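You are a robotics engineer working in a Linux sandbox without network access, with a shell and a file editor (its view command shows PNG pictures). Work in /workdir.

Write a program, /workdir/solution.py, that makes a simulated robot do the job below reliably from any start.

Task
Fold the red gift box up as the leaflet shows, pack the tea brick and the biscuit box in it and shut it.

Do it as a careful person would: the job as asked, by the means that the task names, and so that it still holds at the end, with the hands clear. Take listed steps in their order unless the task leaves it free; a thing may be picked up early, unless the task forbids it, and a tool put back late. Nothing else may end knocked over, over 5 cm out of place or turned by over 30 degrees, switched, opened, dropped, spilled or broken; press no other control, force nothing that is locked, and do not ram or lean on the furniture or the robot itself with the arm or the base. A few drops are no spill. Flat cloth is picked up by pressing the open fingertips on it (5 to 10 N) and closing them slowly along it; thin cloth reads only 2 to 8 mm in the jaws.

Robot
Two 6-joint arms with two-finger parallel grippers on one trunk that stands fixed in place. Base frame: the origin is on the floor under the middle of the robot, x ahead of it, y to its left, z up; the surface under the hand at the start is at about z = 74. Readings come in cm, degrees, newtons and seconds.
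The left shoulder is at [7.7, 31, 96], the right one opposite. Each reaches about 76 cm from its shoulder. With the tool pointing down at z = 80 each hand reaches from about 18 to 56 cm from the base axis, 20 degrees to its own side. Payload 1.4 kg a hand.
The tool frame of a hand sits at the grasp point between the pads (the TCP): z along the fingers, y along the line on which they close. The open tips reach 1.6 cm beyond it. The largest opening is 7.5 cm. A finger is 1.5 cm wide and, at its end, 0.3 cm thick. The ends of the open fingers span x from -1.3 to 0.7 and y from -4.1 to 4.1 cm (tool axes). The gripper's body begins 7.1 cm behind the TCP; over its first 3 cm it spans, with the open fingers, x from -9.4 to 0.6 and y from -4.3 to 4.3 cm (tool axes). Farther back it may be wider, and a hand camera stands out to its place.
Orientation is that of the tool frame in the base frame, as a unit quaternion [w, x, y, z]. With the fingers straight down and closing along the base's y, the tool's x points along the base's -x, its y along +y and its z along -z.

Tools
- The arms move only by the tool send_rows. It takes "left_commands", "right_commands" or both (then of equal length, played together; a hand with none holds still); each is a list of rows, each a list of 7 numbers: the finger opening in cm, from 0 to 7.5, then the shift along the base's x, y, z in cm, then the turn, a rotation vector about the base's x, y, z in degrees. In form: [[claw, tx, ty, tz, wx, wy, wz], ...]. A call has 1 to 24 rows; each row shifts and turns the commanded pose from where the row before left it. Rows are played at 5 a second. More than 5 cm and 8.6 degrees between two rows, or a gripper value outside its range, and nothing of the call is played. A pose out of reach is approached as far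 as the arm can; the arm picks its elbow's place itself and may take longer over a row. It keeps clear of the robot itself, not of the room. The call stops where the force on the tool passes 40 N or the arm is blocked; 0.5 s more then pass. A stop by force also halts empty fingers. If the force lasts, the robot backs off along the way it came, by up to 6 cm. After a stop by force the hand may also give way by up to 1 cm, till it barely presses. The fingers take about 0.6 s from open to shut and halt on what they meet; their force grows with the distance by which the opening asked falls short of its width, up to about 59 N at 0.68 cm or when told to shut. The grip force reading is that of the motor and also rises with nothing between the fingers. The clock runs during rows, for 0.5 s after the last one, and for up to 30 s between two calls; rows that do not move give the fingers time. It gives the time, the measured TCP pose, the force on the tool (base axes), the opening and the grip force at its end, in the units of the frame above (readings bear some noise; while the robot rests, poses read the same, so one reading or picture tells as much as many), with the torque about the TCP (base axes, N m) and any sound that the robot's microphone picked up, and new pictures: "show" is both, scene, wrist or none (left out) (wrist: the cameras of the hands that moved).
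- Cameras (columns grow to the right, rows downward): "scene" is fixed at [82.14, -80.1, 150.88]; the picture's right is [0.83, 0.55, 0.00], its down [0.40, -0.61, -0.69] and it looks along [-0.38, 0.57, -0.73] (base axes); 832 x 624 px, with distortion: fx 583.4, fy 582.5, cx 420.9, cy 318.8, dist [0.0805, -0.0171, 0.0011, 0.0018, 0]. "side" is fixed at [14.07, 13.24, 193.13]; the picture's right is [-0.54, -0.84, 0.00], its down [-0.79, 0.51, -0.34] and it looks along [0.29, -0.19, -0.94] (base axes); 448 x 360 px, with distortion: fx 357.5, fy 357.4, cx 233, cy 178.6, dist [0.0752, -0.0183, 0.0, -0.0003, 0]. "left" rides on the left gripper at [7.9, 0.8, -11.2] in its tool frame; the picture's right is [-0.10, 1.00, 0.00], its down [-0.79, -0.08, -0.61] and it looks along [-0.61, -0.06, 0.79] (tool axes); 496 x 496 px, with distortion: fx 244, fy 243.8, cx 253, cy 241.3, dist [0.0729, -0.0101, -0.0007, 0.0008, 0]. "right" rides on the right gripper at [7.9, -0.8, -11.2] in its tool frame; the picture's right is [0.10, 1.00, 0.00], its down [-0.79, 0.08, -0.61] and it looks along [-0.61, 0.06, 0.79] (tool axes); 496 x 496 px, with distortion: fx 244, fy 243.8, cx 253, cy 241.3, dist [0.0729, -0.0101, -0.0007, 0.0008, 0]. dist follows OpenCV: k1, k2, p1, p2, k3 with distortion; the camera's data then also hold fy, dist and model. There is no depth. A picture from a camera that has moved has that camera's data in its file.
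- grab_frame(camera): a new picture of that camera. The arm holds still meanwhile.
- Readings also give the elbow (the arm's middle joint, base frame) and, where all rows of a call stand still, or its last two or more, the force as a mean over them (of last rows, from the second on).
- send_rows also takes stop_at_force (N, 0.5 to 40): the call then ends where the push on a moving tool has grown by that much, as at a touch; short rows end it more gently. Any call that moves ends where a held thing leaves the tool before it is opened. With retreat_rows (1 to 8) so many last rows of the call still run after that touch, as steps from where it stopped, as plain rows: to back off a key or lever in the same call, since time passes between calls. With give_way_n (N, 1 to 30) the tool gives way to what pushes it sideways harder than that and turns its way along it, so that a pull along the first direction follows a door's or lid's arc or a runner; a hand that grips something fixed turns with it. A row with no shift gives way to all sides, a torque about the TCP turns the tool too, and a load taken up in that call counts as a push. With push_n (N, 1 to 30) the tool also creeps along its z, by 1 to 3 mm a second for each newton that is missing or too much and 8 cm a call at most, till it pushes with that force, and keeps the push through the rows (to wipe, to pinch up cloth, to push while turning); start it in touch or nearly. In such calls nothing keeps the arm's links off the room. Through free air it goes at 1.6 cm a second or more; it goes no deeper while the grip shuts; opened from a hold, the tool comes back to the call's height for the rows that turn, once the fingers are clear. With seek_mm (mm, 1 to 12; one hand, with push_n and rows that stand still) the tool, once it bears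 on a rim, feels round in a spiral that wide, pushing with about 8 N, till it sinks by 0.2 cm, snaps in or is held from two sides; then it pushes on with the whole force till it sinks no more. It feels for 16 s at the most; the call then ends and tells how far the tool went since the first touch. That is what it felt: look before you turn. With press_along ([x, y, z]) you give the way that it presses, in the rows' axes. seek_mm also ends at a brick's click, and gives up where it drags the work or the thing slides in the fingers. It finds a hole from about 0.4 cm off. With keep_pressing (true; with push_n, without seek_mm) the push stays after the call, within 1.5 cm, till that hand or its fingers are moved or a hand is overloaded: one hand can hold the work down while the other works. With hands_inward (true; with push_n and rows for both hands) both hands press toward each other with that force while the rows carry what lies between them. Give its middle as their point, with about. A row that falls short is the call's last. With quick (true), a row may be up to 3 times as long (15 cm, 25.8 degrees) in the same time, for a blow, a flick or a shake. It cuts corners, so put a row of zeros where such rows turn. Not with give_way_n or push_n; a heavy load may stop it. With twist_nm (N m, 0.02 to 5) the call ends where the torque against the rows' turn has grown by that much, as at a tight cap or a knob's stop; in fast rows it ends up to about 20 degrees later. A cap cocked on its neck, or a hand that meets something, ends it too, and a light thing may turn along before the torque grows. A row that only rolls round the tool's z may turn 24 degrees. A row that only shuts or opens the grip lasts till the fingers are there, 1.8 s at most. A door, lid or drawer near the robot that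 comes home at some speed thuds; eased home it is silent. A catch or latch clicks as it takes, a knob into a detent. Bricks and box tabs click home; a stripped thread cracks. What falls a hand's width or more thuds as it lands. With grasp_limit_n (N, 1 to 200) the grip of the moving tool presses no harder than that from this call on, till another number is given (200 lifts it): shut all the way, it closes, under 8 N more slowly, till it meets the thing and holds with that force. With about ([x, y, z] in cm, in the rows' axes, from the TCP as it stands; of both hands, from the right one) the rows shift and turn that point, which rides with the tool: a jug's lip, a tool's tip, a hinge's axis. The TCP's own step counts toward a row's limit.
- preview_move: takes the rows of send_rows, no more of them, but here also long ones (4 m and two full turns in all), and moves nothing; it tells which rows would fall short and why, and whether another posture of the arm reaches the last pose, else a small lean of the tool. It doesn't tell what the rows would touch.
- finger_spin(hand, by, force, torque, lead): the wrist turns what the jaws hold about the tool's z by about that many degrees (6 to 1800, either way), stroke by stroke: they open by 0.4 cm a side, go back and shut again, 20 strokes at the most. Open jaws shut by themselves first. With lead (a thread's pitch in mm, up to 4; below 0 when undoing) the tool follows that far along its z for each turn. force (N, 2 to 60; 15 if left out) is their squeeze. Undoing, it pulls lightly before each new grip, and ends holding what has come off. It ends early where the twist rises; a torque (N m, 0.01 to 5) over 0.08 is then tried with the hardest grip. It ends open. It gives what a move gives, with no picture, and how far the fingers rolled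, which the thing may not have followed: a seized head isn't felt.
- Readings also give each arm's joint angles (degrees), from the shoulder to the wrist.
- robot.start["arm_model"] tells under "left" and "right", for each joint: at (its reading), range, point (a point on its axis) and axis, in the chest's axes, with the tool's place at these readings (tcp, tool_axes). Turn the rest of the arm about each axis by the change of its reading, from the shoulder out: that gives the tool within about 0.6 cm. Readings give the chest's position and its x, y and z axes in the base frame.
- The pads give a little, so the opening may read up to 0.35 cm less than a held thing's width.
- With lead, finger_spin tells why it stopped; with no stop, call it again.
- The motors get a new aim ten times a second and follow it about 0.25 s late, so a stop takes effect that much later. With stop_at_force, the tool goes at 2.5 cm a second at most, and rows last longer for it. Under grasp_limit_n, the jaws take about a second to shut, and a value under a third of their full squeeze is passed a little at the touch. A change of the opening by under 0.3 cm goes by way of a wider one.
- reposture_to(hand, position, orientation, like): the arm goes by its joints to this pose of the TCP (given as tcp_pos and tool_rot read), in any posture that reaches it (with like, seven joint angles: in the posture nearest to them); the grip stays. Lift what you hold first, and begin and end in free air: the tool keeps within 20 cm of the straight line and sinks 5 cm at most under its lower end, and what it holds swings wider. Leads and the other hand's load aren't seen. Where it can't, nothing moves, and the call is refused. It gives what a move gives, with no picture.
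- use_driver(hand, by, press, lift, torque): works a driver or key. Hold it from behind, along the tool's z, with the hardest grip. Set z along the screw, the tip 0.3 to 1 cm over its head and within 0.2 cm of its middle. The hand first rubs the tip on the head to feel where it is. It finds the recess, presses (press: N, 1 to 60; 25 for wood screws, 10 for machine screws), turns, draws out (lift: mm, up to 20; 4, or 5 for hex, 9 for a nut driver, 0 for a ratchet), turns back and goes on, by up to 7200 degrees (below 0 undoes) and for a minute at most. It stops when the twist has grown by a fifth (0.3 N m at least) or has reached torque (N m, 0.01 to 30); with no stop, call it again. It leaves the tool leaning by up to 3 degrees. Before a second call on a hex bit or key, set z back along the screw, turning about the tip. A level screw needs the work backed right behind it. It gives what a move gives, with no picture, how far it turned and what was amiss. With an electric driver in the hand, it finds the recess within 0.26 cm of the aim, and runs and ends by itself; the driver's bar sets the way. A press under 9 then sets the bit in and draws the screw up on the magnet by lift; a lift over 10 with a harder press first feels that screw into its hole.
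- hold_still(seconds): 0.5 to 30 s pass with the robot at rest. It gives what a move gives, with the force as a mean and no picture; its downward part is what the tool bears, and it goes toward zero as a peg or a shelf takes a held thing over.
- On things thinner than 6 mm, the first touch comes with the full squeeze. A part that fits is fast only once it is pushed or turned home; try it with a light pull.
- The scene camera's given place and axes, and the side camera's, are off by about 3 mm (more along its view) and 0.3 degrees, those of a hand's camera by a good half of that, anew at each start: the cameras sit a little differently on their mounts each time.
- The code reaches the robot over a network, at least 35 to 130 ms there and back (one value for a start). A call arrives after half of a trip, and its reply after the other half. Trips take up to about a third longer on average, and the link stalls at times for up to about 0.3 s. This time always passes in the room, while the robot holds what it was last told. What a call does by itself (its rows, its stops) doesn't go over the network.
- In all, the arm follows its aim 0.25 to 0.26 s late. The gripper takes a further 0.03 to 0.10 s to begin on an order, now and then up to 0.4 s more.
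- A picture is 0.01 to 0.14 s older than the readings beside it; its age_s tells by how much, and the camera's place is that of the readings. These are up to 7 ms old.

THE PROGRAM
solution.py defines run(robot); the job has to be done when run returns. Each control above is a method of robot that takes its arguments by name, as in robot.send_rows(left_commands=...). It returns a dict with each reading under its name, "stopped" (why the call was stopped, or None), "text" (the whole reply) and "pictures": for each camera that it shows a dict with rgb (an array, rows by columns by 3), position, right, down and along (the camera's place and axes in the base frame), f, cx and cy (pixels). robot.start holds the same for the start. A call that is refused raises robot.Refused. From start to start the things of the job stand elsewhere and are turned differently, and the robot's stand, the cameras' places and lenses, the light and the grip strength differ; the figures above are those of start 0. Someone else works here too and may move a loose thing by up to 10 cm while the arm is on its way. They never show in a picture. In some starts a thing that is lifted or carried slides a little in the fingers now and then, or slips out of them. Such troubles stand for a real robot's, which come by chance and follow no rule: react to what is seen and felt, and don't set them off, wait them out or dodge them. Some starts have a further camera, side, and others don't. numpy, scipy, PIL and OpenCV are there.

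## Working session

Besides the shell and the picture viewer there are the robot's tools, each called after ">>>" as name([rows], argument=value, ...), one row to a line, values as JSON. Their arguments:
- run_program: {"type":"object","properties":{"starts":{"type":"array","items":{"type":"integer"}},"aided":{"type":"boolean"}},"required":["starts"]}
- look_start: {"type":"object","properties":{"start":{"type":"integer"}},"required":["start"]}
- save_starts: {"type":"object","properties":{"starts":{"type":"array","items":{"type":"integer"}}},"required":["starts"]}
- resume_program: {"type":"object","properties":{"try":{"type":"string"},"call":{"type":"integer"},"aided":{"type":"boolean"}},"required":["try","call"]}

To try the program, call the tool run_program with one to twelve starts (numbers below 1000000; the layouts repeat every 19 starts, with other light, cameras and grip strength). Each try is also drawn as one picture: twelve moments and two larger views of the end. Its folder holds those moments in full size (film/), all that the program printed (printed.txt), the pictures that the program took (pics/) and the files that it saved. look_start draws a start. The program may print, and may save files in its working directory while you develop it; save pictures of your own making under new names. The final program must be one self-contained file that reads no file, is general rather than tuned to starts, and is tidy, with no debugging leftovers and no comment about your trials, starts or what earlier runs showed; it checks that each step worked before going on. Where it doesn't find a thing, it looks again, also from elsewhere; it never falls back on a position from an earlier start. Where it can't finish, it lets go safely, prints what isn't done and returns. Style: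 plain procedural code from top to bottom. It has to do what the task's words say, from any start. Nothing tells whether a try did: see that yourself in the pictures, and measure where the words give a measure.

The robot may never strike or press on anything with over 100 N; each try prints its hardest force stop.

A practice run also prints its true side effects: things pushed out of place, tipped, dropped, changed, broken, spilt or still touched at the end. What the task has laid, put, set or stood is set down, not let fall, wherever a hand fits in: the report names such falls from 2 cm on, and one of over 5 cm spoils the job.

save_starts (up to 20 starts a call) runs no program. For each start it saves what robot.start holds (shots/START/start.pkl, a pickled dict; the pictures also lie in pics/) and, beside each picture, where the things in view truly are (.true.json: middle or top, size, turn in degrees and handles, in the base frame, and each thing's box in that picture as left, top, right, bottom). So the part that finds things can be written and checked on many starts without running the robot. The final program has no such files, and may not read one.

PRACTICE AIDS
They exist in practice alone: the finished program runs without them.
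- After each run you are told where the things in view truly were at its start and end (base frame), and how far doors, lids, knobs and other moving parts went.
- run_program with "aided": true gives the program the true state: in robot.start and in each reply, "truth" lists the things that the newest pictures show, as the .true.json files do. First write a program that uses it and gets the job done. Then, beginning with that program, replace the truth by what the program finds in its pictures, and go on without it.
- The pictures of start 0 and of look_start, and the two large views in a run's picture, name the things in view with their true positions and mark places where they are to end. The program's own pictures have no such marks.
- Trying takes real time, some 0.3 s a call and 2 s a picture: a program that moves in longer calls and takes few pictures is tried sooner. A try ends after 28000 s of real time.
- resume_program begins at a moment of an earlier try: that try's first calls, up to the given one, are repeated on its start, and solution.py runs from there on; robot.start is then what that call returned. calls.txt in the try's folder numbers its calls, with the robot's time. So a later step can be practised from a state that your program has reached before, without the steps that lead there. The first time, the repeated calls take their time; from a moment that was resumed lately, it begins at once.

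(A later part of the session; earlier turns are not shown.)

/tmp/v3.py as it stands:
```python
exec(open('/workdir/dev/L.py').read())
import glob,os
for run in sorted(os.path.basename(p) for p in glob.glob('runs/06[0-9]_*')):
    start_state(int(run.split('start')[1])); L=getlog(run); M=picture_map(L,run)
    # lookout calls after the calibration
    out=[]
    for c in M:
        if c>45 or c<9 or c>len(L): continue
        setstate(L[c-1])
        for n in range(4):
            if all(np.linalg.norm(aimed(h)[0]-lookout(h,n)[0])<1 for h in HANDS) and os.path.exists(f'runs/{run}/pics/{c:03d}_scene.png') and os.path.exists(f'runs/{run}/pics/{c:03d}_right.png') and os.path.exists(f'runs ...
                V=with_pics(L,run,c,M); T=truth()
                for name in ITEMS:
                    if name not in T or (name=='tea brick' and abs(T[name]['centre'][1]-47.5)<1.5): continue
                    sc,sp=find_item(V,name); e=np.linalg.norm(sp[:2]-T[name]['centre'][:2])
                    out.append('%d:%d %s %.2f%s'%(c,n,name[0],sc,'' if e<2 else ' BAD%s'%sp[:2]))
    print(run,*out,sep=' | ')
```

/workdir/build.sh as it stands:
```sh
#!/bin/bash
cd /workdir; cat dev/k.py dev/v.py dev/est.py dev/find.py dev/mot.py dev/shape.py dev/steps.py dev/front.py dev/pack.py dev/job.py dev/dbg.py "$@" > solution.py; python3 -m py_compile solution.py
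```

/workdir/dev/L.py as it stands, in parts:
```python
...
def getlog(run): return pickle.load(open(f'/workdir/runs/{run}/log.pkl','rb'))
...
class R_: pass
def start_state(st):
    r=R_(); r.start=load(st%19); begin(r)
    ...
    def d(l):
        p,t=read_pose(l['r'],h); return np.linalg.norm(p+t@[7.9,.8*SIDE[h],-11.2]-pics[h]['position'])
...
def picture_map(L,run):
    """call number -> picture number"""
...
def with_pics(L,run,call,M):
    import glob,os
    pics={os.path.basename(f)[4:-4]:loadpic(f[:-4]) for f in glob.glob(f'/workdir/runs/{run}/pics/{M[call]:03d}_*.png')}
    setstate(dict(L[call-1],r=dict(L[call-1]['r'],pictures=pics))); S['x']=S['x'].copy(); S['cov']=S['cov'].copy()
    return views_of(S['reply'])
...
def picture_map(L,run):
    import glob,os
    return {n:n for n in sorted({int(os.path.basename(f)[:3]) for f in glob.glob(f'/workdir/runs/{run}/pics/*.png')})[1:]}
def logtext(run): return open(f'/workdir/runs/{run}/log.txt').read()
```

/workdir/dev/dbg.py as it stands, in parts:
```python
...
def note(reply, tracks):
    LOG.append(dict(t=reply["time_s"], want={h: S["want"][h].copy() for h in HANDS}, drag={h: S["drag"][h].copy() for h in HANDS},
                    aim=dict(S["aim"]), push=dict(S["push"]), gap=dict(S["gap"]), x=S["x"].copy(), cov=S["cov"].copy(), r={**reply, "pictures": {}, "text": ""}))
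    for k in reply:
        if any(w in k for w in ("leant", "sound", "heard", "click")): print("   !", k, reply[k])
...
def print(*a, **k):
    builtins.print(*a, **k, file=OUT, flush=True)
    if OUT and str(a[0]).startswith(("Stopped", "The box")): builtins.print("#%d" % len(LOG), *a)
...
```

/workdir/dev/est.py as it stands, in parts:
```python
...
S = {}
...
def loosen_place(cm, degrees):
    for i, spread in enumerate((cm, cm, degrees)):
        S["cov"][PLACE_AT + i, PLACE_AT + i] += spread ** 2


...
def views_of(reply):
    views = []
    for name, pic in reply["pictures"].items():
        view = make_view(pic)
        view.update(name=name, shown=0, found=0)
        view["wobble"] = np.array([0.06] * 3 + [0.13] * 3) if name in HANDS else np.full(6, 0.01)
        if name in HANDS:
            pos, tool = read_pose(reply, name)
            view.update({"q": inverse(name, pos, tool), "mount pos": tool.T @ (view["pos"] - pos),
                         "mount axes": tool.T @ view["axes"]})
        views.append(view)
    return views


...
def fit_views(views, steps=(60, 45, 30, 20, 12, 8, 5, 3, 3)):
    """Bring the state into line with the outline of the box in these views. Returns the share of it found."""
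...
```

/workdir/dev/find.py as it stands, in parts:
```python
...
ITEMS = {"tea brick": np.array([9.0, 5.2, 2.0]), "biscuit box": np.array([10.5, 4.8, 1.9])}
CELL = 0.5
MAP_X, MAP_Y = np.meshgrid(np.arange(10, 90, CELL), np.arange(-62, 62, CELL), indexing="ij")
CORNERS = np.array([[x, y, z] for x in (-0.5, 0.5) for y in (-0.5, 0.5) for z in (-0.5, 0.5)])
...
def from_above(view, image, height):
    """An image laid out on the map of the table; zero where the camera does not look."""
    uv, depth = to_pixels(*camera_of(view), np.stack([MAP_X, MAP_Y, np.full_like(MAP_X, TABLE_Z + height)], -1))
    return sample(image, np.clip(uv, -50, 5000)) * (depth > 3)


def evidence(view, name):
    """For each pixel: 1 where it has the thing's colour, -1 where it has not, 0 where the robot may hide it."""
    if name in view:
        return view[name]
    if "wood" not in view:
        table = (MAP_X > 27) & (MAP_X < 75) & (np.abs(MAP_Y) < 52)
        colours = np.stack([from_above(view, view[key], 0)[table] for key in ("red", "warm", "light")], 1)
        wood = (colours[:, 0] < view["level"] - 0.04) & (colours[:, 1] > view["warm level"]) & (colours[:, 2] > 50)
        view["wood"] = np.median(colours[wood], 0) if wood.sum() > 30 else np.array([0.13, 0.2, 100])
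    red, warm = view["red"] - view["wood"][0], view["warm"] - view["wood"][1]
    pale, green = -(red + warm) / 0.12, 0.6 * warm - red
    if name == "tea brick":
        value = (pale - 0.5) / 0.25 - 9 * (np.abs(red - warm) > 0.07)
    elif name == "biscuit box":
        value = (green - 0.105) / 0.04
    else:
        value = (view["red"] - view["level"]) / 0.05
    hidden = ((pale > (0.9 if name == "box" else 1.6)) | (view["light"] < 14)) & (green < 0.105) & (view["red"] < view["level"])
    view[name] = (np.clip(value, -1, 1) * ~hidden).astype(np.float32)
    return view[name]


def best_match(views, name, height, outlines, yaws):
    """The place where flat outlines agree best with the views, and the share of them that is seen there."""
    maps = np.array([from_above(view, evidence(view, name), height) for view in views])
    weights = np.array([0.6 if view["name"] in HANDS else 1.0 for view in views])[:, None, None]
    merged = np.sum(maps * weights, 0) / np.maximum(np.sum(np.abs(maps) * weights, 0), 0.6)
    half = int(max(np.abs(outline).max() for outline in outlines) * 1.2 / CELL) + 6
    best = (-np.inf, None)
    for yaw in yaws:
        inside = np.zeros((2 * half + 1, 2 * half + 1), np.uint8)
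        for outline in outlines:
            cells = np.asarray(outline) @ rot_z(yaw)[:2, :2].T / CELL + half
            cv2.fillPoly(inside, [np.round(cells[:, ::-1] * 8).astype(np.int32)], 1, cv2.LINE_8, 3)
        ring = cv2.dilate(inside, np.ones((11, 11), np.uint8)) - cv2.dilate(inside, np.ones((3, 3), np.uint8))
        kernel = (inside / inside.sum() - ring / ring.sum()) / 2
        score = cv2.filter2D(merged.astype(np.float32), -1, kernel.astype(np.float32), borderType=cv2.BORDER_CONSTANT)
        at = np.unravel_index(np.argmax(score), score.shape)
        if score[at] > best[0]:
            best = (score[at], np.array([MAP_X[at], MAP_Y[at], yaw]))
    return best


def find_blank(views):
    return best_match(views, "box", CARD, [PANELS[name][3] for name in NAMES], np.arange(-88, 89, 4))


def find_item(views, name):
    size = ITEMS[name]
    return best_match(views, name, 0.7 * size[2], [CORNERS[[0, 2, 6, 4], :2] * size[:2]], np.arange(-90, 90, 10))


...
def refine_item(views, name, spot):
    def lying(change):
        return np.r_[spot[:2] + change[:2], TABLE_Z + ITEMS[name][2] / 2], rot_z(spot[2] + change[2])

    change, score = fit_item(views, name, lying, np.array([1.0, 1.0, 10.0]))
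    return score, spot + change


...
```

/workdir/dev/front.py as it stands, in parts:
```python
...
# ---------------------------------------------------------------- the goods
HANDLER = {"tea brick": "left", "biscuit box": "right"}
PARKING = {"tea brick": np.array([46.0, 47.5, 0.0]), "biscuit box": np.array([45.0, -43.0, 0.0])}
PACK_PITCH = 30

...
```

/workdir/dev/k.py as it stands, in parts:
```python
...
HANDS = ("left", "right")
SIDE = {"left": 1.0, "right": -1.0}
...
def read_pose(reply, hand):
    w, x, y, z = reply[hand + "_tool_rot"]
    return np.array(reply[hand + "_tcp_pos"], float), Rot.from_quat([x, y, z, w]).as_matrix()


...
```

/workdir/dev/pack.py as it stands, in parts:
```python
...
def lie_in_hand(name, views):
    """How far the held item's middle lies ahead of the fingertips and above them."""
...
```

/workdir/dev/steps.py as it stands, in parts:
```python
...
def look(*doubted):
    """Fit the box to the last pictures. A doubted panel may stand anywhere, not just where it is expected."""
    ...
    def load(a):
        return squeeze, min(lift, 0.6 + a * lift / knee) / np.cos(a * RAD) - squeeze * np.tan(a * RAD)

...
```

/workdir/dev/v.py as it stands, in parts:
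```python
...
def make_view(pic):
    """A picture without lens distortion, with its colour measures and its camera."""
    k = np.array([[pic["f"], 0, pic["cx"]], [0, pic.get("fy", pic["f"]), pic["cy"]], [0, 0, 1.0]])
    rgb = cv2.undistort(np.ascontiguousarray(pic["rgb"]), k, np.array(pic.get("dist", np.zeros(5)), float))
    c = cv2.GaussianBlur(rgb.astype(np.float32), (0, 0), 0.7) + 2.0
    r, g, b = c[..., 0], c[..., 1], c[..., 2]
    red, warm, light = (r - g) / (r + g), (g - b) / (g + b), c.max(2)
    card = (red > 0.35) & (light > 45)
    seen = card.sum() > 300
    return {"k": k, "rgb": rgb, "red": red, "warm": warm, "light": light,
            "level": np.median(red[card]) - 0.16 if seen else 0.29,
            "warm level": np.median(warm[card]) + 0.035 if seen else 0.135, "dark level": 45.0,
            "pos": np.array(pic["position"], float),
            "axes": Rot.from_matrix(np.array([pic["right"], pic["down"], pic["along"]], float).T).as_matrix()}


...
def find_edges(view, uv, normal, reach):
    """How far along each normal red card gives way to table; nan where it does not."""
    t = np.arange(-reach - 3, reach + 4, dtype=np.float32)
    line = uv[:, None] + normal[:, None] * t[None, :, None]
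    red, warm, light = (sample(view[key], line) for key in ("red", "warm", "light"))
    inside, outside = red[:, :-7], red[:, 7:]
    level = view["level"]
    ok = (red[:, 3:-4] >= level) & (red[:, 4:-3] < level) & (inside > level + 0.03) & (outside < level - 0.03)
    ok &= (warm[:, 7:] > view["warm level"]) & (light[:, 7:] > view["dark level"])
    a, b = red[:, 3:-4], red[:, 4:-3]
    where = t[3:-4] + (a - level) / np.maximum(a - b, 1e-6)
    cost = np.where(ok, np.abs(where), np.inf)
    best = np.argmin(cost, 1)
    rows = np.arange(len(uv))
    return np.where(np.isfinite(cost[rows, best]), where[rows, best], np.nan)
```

```bash
cd /workdir; cp dev/find.py /tmp/find_old.py; python3 - <<'E'
def sub(path, old, new, n=1):
    t=open(path).read(); assert t.count(old)==n,(path,old,t.count(old)); open(path,'w').write(t.replace(old,new))
P='dev/find.py'
sub(P,'''    hidden = ((pale > (0.9 if name == "box" else 1.6)) | (view["light"] < 14)) & (green < 0.105) & (view["red"] < view["level"])
''','''    hidden = (pale > (0.9 if name == "box" else 1.6)) | (view["light"] < np.where(pale > 0.25, 0.5 * view["wood"][2], 14))
    hidden &= (green < 0.105) & (view["red"] < view["level"])
''')
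sub(P,'''def best_match(views, name, height, outlines, yaws):''','''def best_match(views, name, height, outlines, yaws, region):''')
sub(P,'''borderType=cv2.BORDER_CONSTANT)
        at =''','''borderType=cv2.BORDER_CONSTANT) * region
        at =''')
sub(P,'''np.arange(-88, 89, 4))''','''np.arange(-88, 89, 4), MAP_X < 65)''')
sub(P,'''    size = ITEMS[name]
    return best_match(views, name, 0.7 * size[2], [CORNERS[[0, 2, 6, 4], :2] * size[:2]], np.arange(-90, 90, 10))''','''    size, near = ITEMS[name], np.hypot(MAP_X - 6, MAP_Y - 30 * SIDE[HANDLER[name]]) < 76
    return best_match(views, name, 0.7 * size[2], [CORNERS[[0, 2, 6, 4], :2] * size[:2]], np.arange(-90, 90, 10), near)''')
sub(P,'''CELL = 0.5
''','''HANDLER = {"tea brick": "left", "biscuit box": "right"}
CELL = 0.5
''')
sub('dev/front.py','''HANDLER = {"tea brick": "left", "biscuit box": "right"}
''','')
E
python3 /tmp/v3.py | cut -c1-150 | awk '{printf "%s %s/%s; ", $1,$5,$9} END{print ""}'; python3 /tmp/v3.py | grep start58
cat > /tmp/v5.py <<'E'
exec(open('/workdir/dev/L.py').read())
import glob,os,re
new_ev=evidence; G={}; exec(open('/tmp/find_old.py').read().split('def best_match')[0],globals()); old_ev=evidence
for run in sorted(os.path.basename(p) for p in glob.glob('runs/063_*')):
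    start_state(int(run.split('start')[1])); L=getlog(run); M=picture_map(L,run); txt=logtext(run); out=[]
    for m in re.finditer(r'#(\d+) (tea brick|biscuit box) ([\d.]+) \[([^\]]*)\]',txt):
        c,name=int(m[1]),m[2]; spot=np.array(m[4].split(),float); r=[]
        for ev in (old_ev,new_ev):
            evidence=ev; V=with_pics(L,run,c,M); sc,sp=refine_item(V,name,spot+[.5,.5,3]); r.append('%.2f(%.1f)'%(sc,np.linalg.norm(sp[:2]-spot[:2])))
        out.append(name[0]+'>'.join(r))
    for m,name in zip(re.finditer(r'#(\d+) look[^\n]*\n   in hand',txt),ITEMS):
        for ev in (old_ev,new_ev):
            evidence=ev; V=with_pics(L,run,int(m[1]),M); dev=lambda t,*v: out.append('h%.1f/%.0f'%(v[0],v[-1])); lie_in_hand(name,V)
    print(run[-2:],*out)
E
python3 /tmp/v5.py
```

```text
060_start21 0.94/0.88; 060_start22 0.93/0.95; 060_start23 0.92/0.95; 060_start27 0.91/0.92; 060_start32 0.94/0.95; 060_start36 0.89/0.94; 061_start38 0.90/0.95; 061_start39 0.90/0.95; 061_start40 0.93/0.92; 061_start41 0.92/0.96; 061_start42 0.93/0.94; 061_start43 0.94/0.97; 061_start44 0.95/0.95; 061_start45 0.87/0.96; 061_start46 0.92/0.92; 061_start47 0.90/0.92; 062_start22 0.93/0.95; 062_start40 0.93/0.92; 062_start42 0.93/0.94; 062_start44 0.94/0.96; 063_start48 0.91/0.97; 063_start49 0.88/0.94; 063_start50 0.89/0.96; 063_start51 0.93/0.96; 063_start52 0.96/0.93; 063_start53 0.92/0.93; 063_start54 0.94/0.97; 063_start55 0.87/0.94; 063_start56 0.89/0.93; 063_start57 0.89/0.95; 063_start58 0.88/0.95; 063_start59 0.91/0.93; 
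063_start58 | 12:0 t 0.88 | 12:0 b 0.95 | 13:1 t 0.73 | 13:1 b 0.93 | 16:0 t 0.87 | 16:0 b 0.94 | 17:1 t 0.66 | 17:1 b 0.94 | 20:0 t 0.87 | 20:0 b 0.95 | 21:1 t 0.63 | 21:1 b 0.94 | 24:0 t 0.88 | 24:0 b 0.95 | 25:1 t 0.62 | 25:1 b 0.94Traceback (most recent call last):
  File "/tmp/v5.py", line 9, in <module>
    evidence=ev; V=with_pics(L,run,c,M); sc,sp=refine_item(V,name,spot+[.5,.5,3]); r.append('%.2f(%.1f)'%(sc,np.linalg.norm(sp[:2]-spot[:2])))
                   ~~~~~~~~~^^^^^^^^^^^
  File "<string>", line 33, in with_pics
KeyError: 24
```

```bash
cd /workdir; ls runs/063_start48/pics | cut -c1-3 | uniq | tr '\n' ' '; echo; grep -o "^#[0-9]* \(look\|tea\|bisc\)" runs/063_start48/log.txt | tr '\n' ' ' | sed 's/ look//g'; sed -n 12,28p runs/063_start48/calls.txt | cut -c1-150
```

```text
000 001 002 003 004 005 007 008 009 010 012 013 026 027 040 051 052 059 060 067 076 077 084 085 091 106 107 113 114 120 121 127 139 151 163 178 202 217 232 258 273 280 301 326 327 333 341 342 343 344 350 358 377 394 410 427 
#1 #2 #3 #4 #5 #7 #8 #9 #10 #13 tea #24 bisc #34 #43 #44 #50 #51 #57 #65 #66 #72 #73 #79 #92 #93 #99 #100 #106 #107 #113 #124 #135 #146 #160 #182 #195 #208 #232 #246 #253 #273 #297 #298 tea #304 #312 #313 bisc #314 bisc #315 bisc #321 #329 #347 #364 #380 #380 #396 12 36.2 s send_rows
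13 39.6 s send_rows
14 41.3 s send_rows
15 42.7 s send_rows
16 44.7 s send_rows
17 45.5 s send_rows
18 48.5 s send_rows
19 49.7 s send_rows
20 51.7 s send_rows
21 52.9 s send_rows
22 55.1 s send_rows
23 56.1 s send_rows
24 60.4 s send_rows
25 62.0 s send_rows
26 63.4 s send_rows
27 65.5 s send_rows
28 66.3 s send_rows
```

```bash
cd /workdir; cat >> dev/L.py <<'E'
def picture_map(L,run):
    import glob,os,json
    nums=sorted({int(os.path.basename(f)[:3]) for f in glob.glob(f'/workdir/runs/{run}/pics/*.png')})[1:]
    calls=[i+1 for i,l in enumerate(L) if l.get('shown')]
    if calls: return dict(zip(calls,nums))
    cams={n:{h:json.load(open(f'/workdir/runs/{run}/pics/{n:03d}_{h}.json'))['position'] for h in HANDS if os.path.exists(f'/workdir/runs/{run}/pics/{n:03d}_{h}.json')} for n in nums}
    out={}
    for i,l in enumerate(L):
        at={h:read_pose(l['r'],h)[0]+read_pose(l['r'],h)[1]@[7.9,.8*SIDE[h],-11.2] for h in HANDS}
        c=[n for n in nums if i+1<=n<=i+50 and all(np.linalg.norm(at[h]-p)<0.13 for h,p in cams[n].items())]
        if c: out[i+1]=min(c,key=lambda n:(round(sum(np.linalg.norm(at[h]-p) for h,p in cams[n].items())/len(cams[n])/.04),abs(n-1.08*i)))
    return out
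E
sed -i 's/LOG.append(dict(t=reply\["time_s"\],/LOG.append(dict(t=reply["time_s"], shown=bool(reply.get("pictures")),/' dev/dbg.py; python3 /tmp/v5.py
```

```text
48 t0.91(0.0)>0.91(0.0) b0.89(0.0)>0.88(0.1) t0.85(0.0)>0.85(0.0) b0.65(3.9)>0.66(3.8) b0.57(7.0)>0.58(7.0) b0.57(7.0)>0.58(7.0) h0.7/63 h0.7/65 h0.5/81 h0.5/79Traceback (most recent call last):
  File "/tmp/v5.py", line 9, in <module>
    evidence=ev; V=with_pics(L,run,c,M); sc,sp=refine_item(V,name,spot+[.5,.5,3]); r.append('%.2f(%.1f)'%(sc,np.linalg.norm(sp[:2]-spot[:2])))
                   ~~~~~~~~~^^^^^^^^^^^
  File "<string>", line 33, in with_pics
KeyError: 13
```

```bash
cd /workdir; grep -A3 "== pack biscuit" runs/063_start48/log.txt | cut -c1-150;  grep  "^#3.. bisc" runs/063_start48/log.txt; sed -i 's/        c,name=int(m\[1\]),m\[2\];/        if int(m[1]) not in M: continue\n        c,name=int(m[1]),m[2];/; s/^        for ev in (old_ev,new_ev):\n            evidence=ev; V=with_pics(L,run,int/XX/' /tmp/v5.py; python3 - <<'E'
t=open('/tmp/v5.py').read()
t=t.replace("txt),ITEMS):\n","txt),ITEMS):\n        if int(m[1]) not in M: continue\n"); open('/tmp/v5.py','w').write(t)
E
sed -i 's/if i+1<=n<=i+50 and/if i-3<=n<=i+50 and/' dev/L.py; python3 /tmp/v5.py;  grep -h "^#[0-9]* \(tea\|bisc\)" runs/063_*/log.txt | awk '{print $2,$4}' | awk '$2<0.75' | tr '\n' ';'
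```

```text
== pack biscuit box #312 t=618
#313 biscuit box 0.84 [ 47.  -39.6   0.5] [-0.7 -1.6  0.5]
#314 biscuit box 0.86 [ 48.6 -36.9  -0. ] [-0.  -0.3 -0. ]
#315 biscuit box 0.89 [ 48.6 -36.9  -0. ] [-0.  -0.3 -0. ]
#313 biscuit box 0.84 [ 47.  -39.6   0.5] [-0.7 -1.6  0.5]
#314 biscuit box 0.86 [ 48.6 -36.9  -0. ] [-0.  -0.3 -0. ]
#315 biscuit box 0.89 [ 48.6 -36.9  -0. ] [-0.  -0.3 -0. ]
48 t0.91(0.0)>0.91(0.0) b0.89(0.0)>0.88(0.1) t0.85(0.0)>0.85(0.0) b0.65(3.9)>0.66(3.8) b0.57(7.0)>0.58(7.0) b0.57(7.0)>0.58(7.0) h0.7/63 h0.7/65 h0.5/81 h0.5/79
49 b0.85(0.0)>0.83(0.0) t0.90(0.0)>0.90(0.0) t0.80(0.0)>0.80(0.0) b0.59(0.3)>0.62(0.3) h0.3/71 h0.3/73 h1.2/84 h1.1/79
50 t0.82(0.1)>0.82(0.0) b0.84(0.0)>0.84(0.0) t0.92(0.0)>0.92(0.0) b0.67(0.2)>0.69(0.2) h0.3/69 h0.3/71 h1.2/80 h1.1/75
51 t0.78(0.0)>0.78(0.0) b0.85(0.1)>0.84(0.1) t0.90(0.0)>0.90(0.0) b0.81(0.0)>0.80(0.0) h0.5/67 h0.4/67 h0.7/79 h0.7/79
52 t0.82(0.0)>0.82(0.0) b0.82(0.0)>0.82(0.0) t0.88(0.0)>0.88(0.0) b0.83(0.1)>0.83(0.1) h0.4/70 h0.4/70 h0.9/81 h0.8/77
53 t0.64(0.0)>0.64(0.0) b0.86(0.1)>0.85(0.1) t0.90(0.0)>0.90(0.0) b0.69(0.1)>0.70(0.1) h0.2/61 h0.2/63 h0.8/82 h0.7/81
54 t0.84(0.1)>0.84(0.1) b0.87(0.0)>0.87(0.0) b0.85(0.0)>0.85(0.0) t0.87(0.0)>0.87(0.0) b0.68(0.1)>0.68(0.1) h0.4/68 h0.4/68 h1.1/78 h1.0/78
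55 t0.64(0.0)>0.64(0.0) b0.90(0.1)>0.90(0.0) t0.91(0.1)>0.91(0.1) b0.86(0.0)>0.86(0.0) b0.88(0.0)>0.87(0.0) h0.4/75 h0.3/76 h0.8/86 h0.7/81
56 t0.77(0.0)>0.77(0.0) b0.85(0.0)>0.84(0.0)
57 t0.88(0.0)>0.88(0.0) b0.83(0.1)>0.81(0.0) t0.90(0.0)>0.90(0.0) b0.65(0.2)>0.66(0.2) h0.2/70 h0.2/71 h-0.1/1 h0.1/2
58
59 t0.94(0.0)>0.94(0.0) b0.88(0.1)>0.87(0.1) t0.93(0.1)>0.93(0.1) b0.60(0.3)>0.62(0.2) h-0.1/66 h-0.1/67 h0.0/-0 h0.0/-0
tea 0.64;tea 0.64;
```

```bash
cd /workdir; python3 - <<'E'
def sub(path, old, new, n=1):
    t=open(path).read(); assert t.count(old)==n,(path,old,t.count(old)); open(path,'w').write(t.replace(old,new))
P='dev/find.py'
sub(P,'''def evidence(view, name):''','''def wood_colour(view):
    table = (MAP_X > 27) & (MAP_X < 75) & (np.abs(MAP_Y) < 52)
    colours = np.stack([from_above(view, view[key], 0)[table] for key in ("red", "warm", "light")], 1)
    wood = (colours[:, 0] < view["level"] - 0.04) & (colours[:, 1] > view["warm level"]) & (colours[:, 2] > 40)
    return np.median(colours[wood], 0) if wood.sum() > 30 else np.array([0.13, 0.2, 100])


def evidence(view, name):''')
sub(P,'''    if "wood" not in view:
        table = (MAP_X > 27) & (MAP_X < 75) & (np.abs(MAP_Y) < 52)
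        colours = np.stack([from_above(view, view[key], 0)[table] for key in ("red", "warm", "light")], 1)
        wood = (colours[:, 0] < view["level"] - 0.04) & (colours[:, 1] > view["warm level"]) & (colours[:, 2] > 50)
        view["wood"] = np.median(colours[wood], 0) if wood.sum() > 30 else np.array([0.13, 0.2, 100])
''','')
sub('dev/est.py','''        views.append(view)
''','''        view["wood"] = wood_colour(view)
        views.append(view)
''')
sub('dev/v.py',''' if seen else 0.135, "dark level": 45.0,''',''' if seen else 0.135,''')
sub('dev/v.py','''(light[:, 7:] > view["dark level"])''','''(light[:, 7:] > min(45.0, 0.5 * view["wood"][2]))''')
sub('dev/v.py','''(light > 45)''','''(light > 35)''')
E
cat > /tmp/v6.py <<'E'
exec(open('/workdir/dev/L.py').read())
import glob,os,re
for run in sys.argv[1:]:
    start_state(int(run.split('start')[1])); L=getlog(run); M=picture_map(L,run); txt=logtext(run); out=[]
    for m in re.finditer(r'#(\d+) look ([\d.]+)',txt):
        c=int(m[1])
        if c not in M or float(m[2])>0.75: continue
        V=with_pics(L,run,c,M)
        if run.endswith('56') and c==216: S['x']=L[c-2]['x'].copy(); S['cov']=L[c-2]['cov'].copy()
        loosen_place(.3,1); sh=fit_views(V); out.append('%d:%s>%.2f(%s)'%(c,m[2],sh,' '.join('%s%d/%d'%(v['name'][:2],v['found'],v['shown']) for v in V)))
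    print(run[-2:],*out)
E
python3 /tmp/v6.py 063_start{48,49,50,51,52,53,54,55,56,57,59}
```

```text
48 9:0.70>0.78(sc216/252 ri125/184) 253:0.62>0.64(le58/88 sc157/248) 297:0.72>0.77(le251/279 sc132/266 ri231/256) 312:0.67>0.67(sc132/283 le242/272) 329:0.38>0.29(ri74/263 sc85/278) 347:0.62>0.67(le239/256 ri242/262 sc52/275) 364:0.38>0.36(sc49/294 le151/269 ri97/257) 380:0.26>0.36(sc98/279 le155/264 ri29/230) 380:0.27>0.36(sc98/279 le155/264 ri29/230) 396:0.60>0.61(ri105/257 sc134/225 le200/241)
49 261:0.70>0.70(sc238/338 le61/88) 393:0.35>0.36(sc102/225 ri37/276 le136/263)
50 202:0.60>0.70(le54/79 sc81/114) 272:0.66>0.57(ri92/239 sc119/129) 323:0.60>0.59(le244/264 sc113/129 ri36/272) 340:0.74>0.76(le212/228 sc80/93 ri121/226)
51 210:0.67>0.70(le56/89 sc152/209) 315:0.71>0.73(ri130/253 sc248/264 le199/274) 331:0.57>0.58(sc232/253 le193/273 ri38/269) 347:0.69>0.75(ri98/239 sc233/256 le218/240)
52 323:0.55>0.56(le119/262 sc341/357 ri41/281)
53 327:0.37>0.38(ri28/264 sc134/144 le97/267) 344:0.72>0.74(sc61/87 ri146/254 le223/243)
54 231:0.58>0.61(sc97/166 le60/92) 294:0.74>0.84(ri131/156) 302:0.73>0.45(ri48/246 sc135/163) 337:0.39>0.38(le83/262 sc108/110 ri49/256) 354:0.29>0.32(le66/267 sc111/123 ri27/254) 354:0.30>0.32(le66/267 sc111/123 ri27/254) 371:0.63>0.68(ri98/232 le206/249 sc68/70)
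55
56 216:0.29>0.73(le47/86 sc99/113) 216:0.02>0.73(le47/86 sc99/113) 222:0.05>0.12(sc36/262 le23/187 ri9/112) 222:0.09>0.12(sc36/262 le23/187 ri9/112)
57 210:0.61>0.64(le54/80 sc131/210) 343:0.51>0.54(sc216/235 le158/270 ri42/269) 361:0.55>0.64(ri80/214 sc92/140 le207/239)
59 204:0.65>0.68(le36/65 sc171/241) 245:0.73>0.77(sc171/306 ri220/256 le251/268) 275:0.67>0.71(sc163/307 ri246/273) 293:0.66>0.70(ri232/249 le226/243 sc104/316) 327:0.68>0.62(ri172/279 sc118/300 le225/250)
```

```bash
cd /workdir && cat build.sh && wc -l dev/*.py
```

```text
#!/bin/bash
cd /workdir; cat dev/k.py dev/v.py dev/est.py dev/find.py dev/mot.py dev/shape.py dev/steps.py dev/front.py dev/pack.py dev/job.py dev/dbg.py "$@" > solution.py; python3 -m py_compile solution.py
    63 dev/L.py
    20 dev/a1.py
    42 dev/a2.py
    11 dev/a3.py
    39 dev/common.py
   102 dev/dbg.py
   144 dev/dry.py
    54 dev/e.py
    18 dev/e1.py
    19 dev/e2.py
    18 dev/e3.py
    33 dev/e4.py
    21 dev/e5.py
    19 dev/e6.py
    43 dev/e7.py
    13 dev/e_190.py
    22 dev/e_cal.py
   193 dev/est.py
   124 dev/find.py
   230 dev/front.py
    99 dev/job.py
    96 dev/k.py
    24 dev/kin0.py
    29 dev/m0.py
   210 dev/mot.py
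    59 dev/pack.py
     4 dev/q.py
    33 dev/shape.py
   615 dev/steps.py
   491 dev/steps_060.py
   610 dev/steps_062.py
   165 dev/steps_old.py
    31 dev/t1.py
    26 dev/t2.py
    18 dev/t3.py
    12 dev/t4.py
   170 dev/v.py
  3920 total
```

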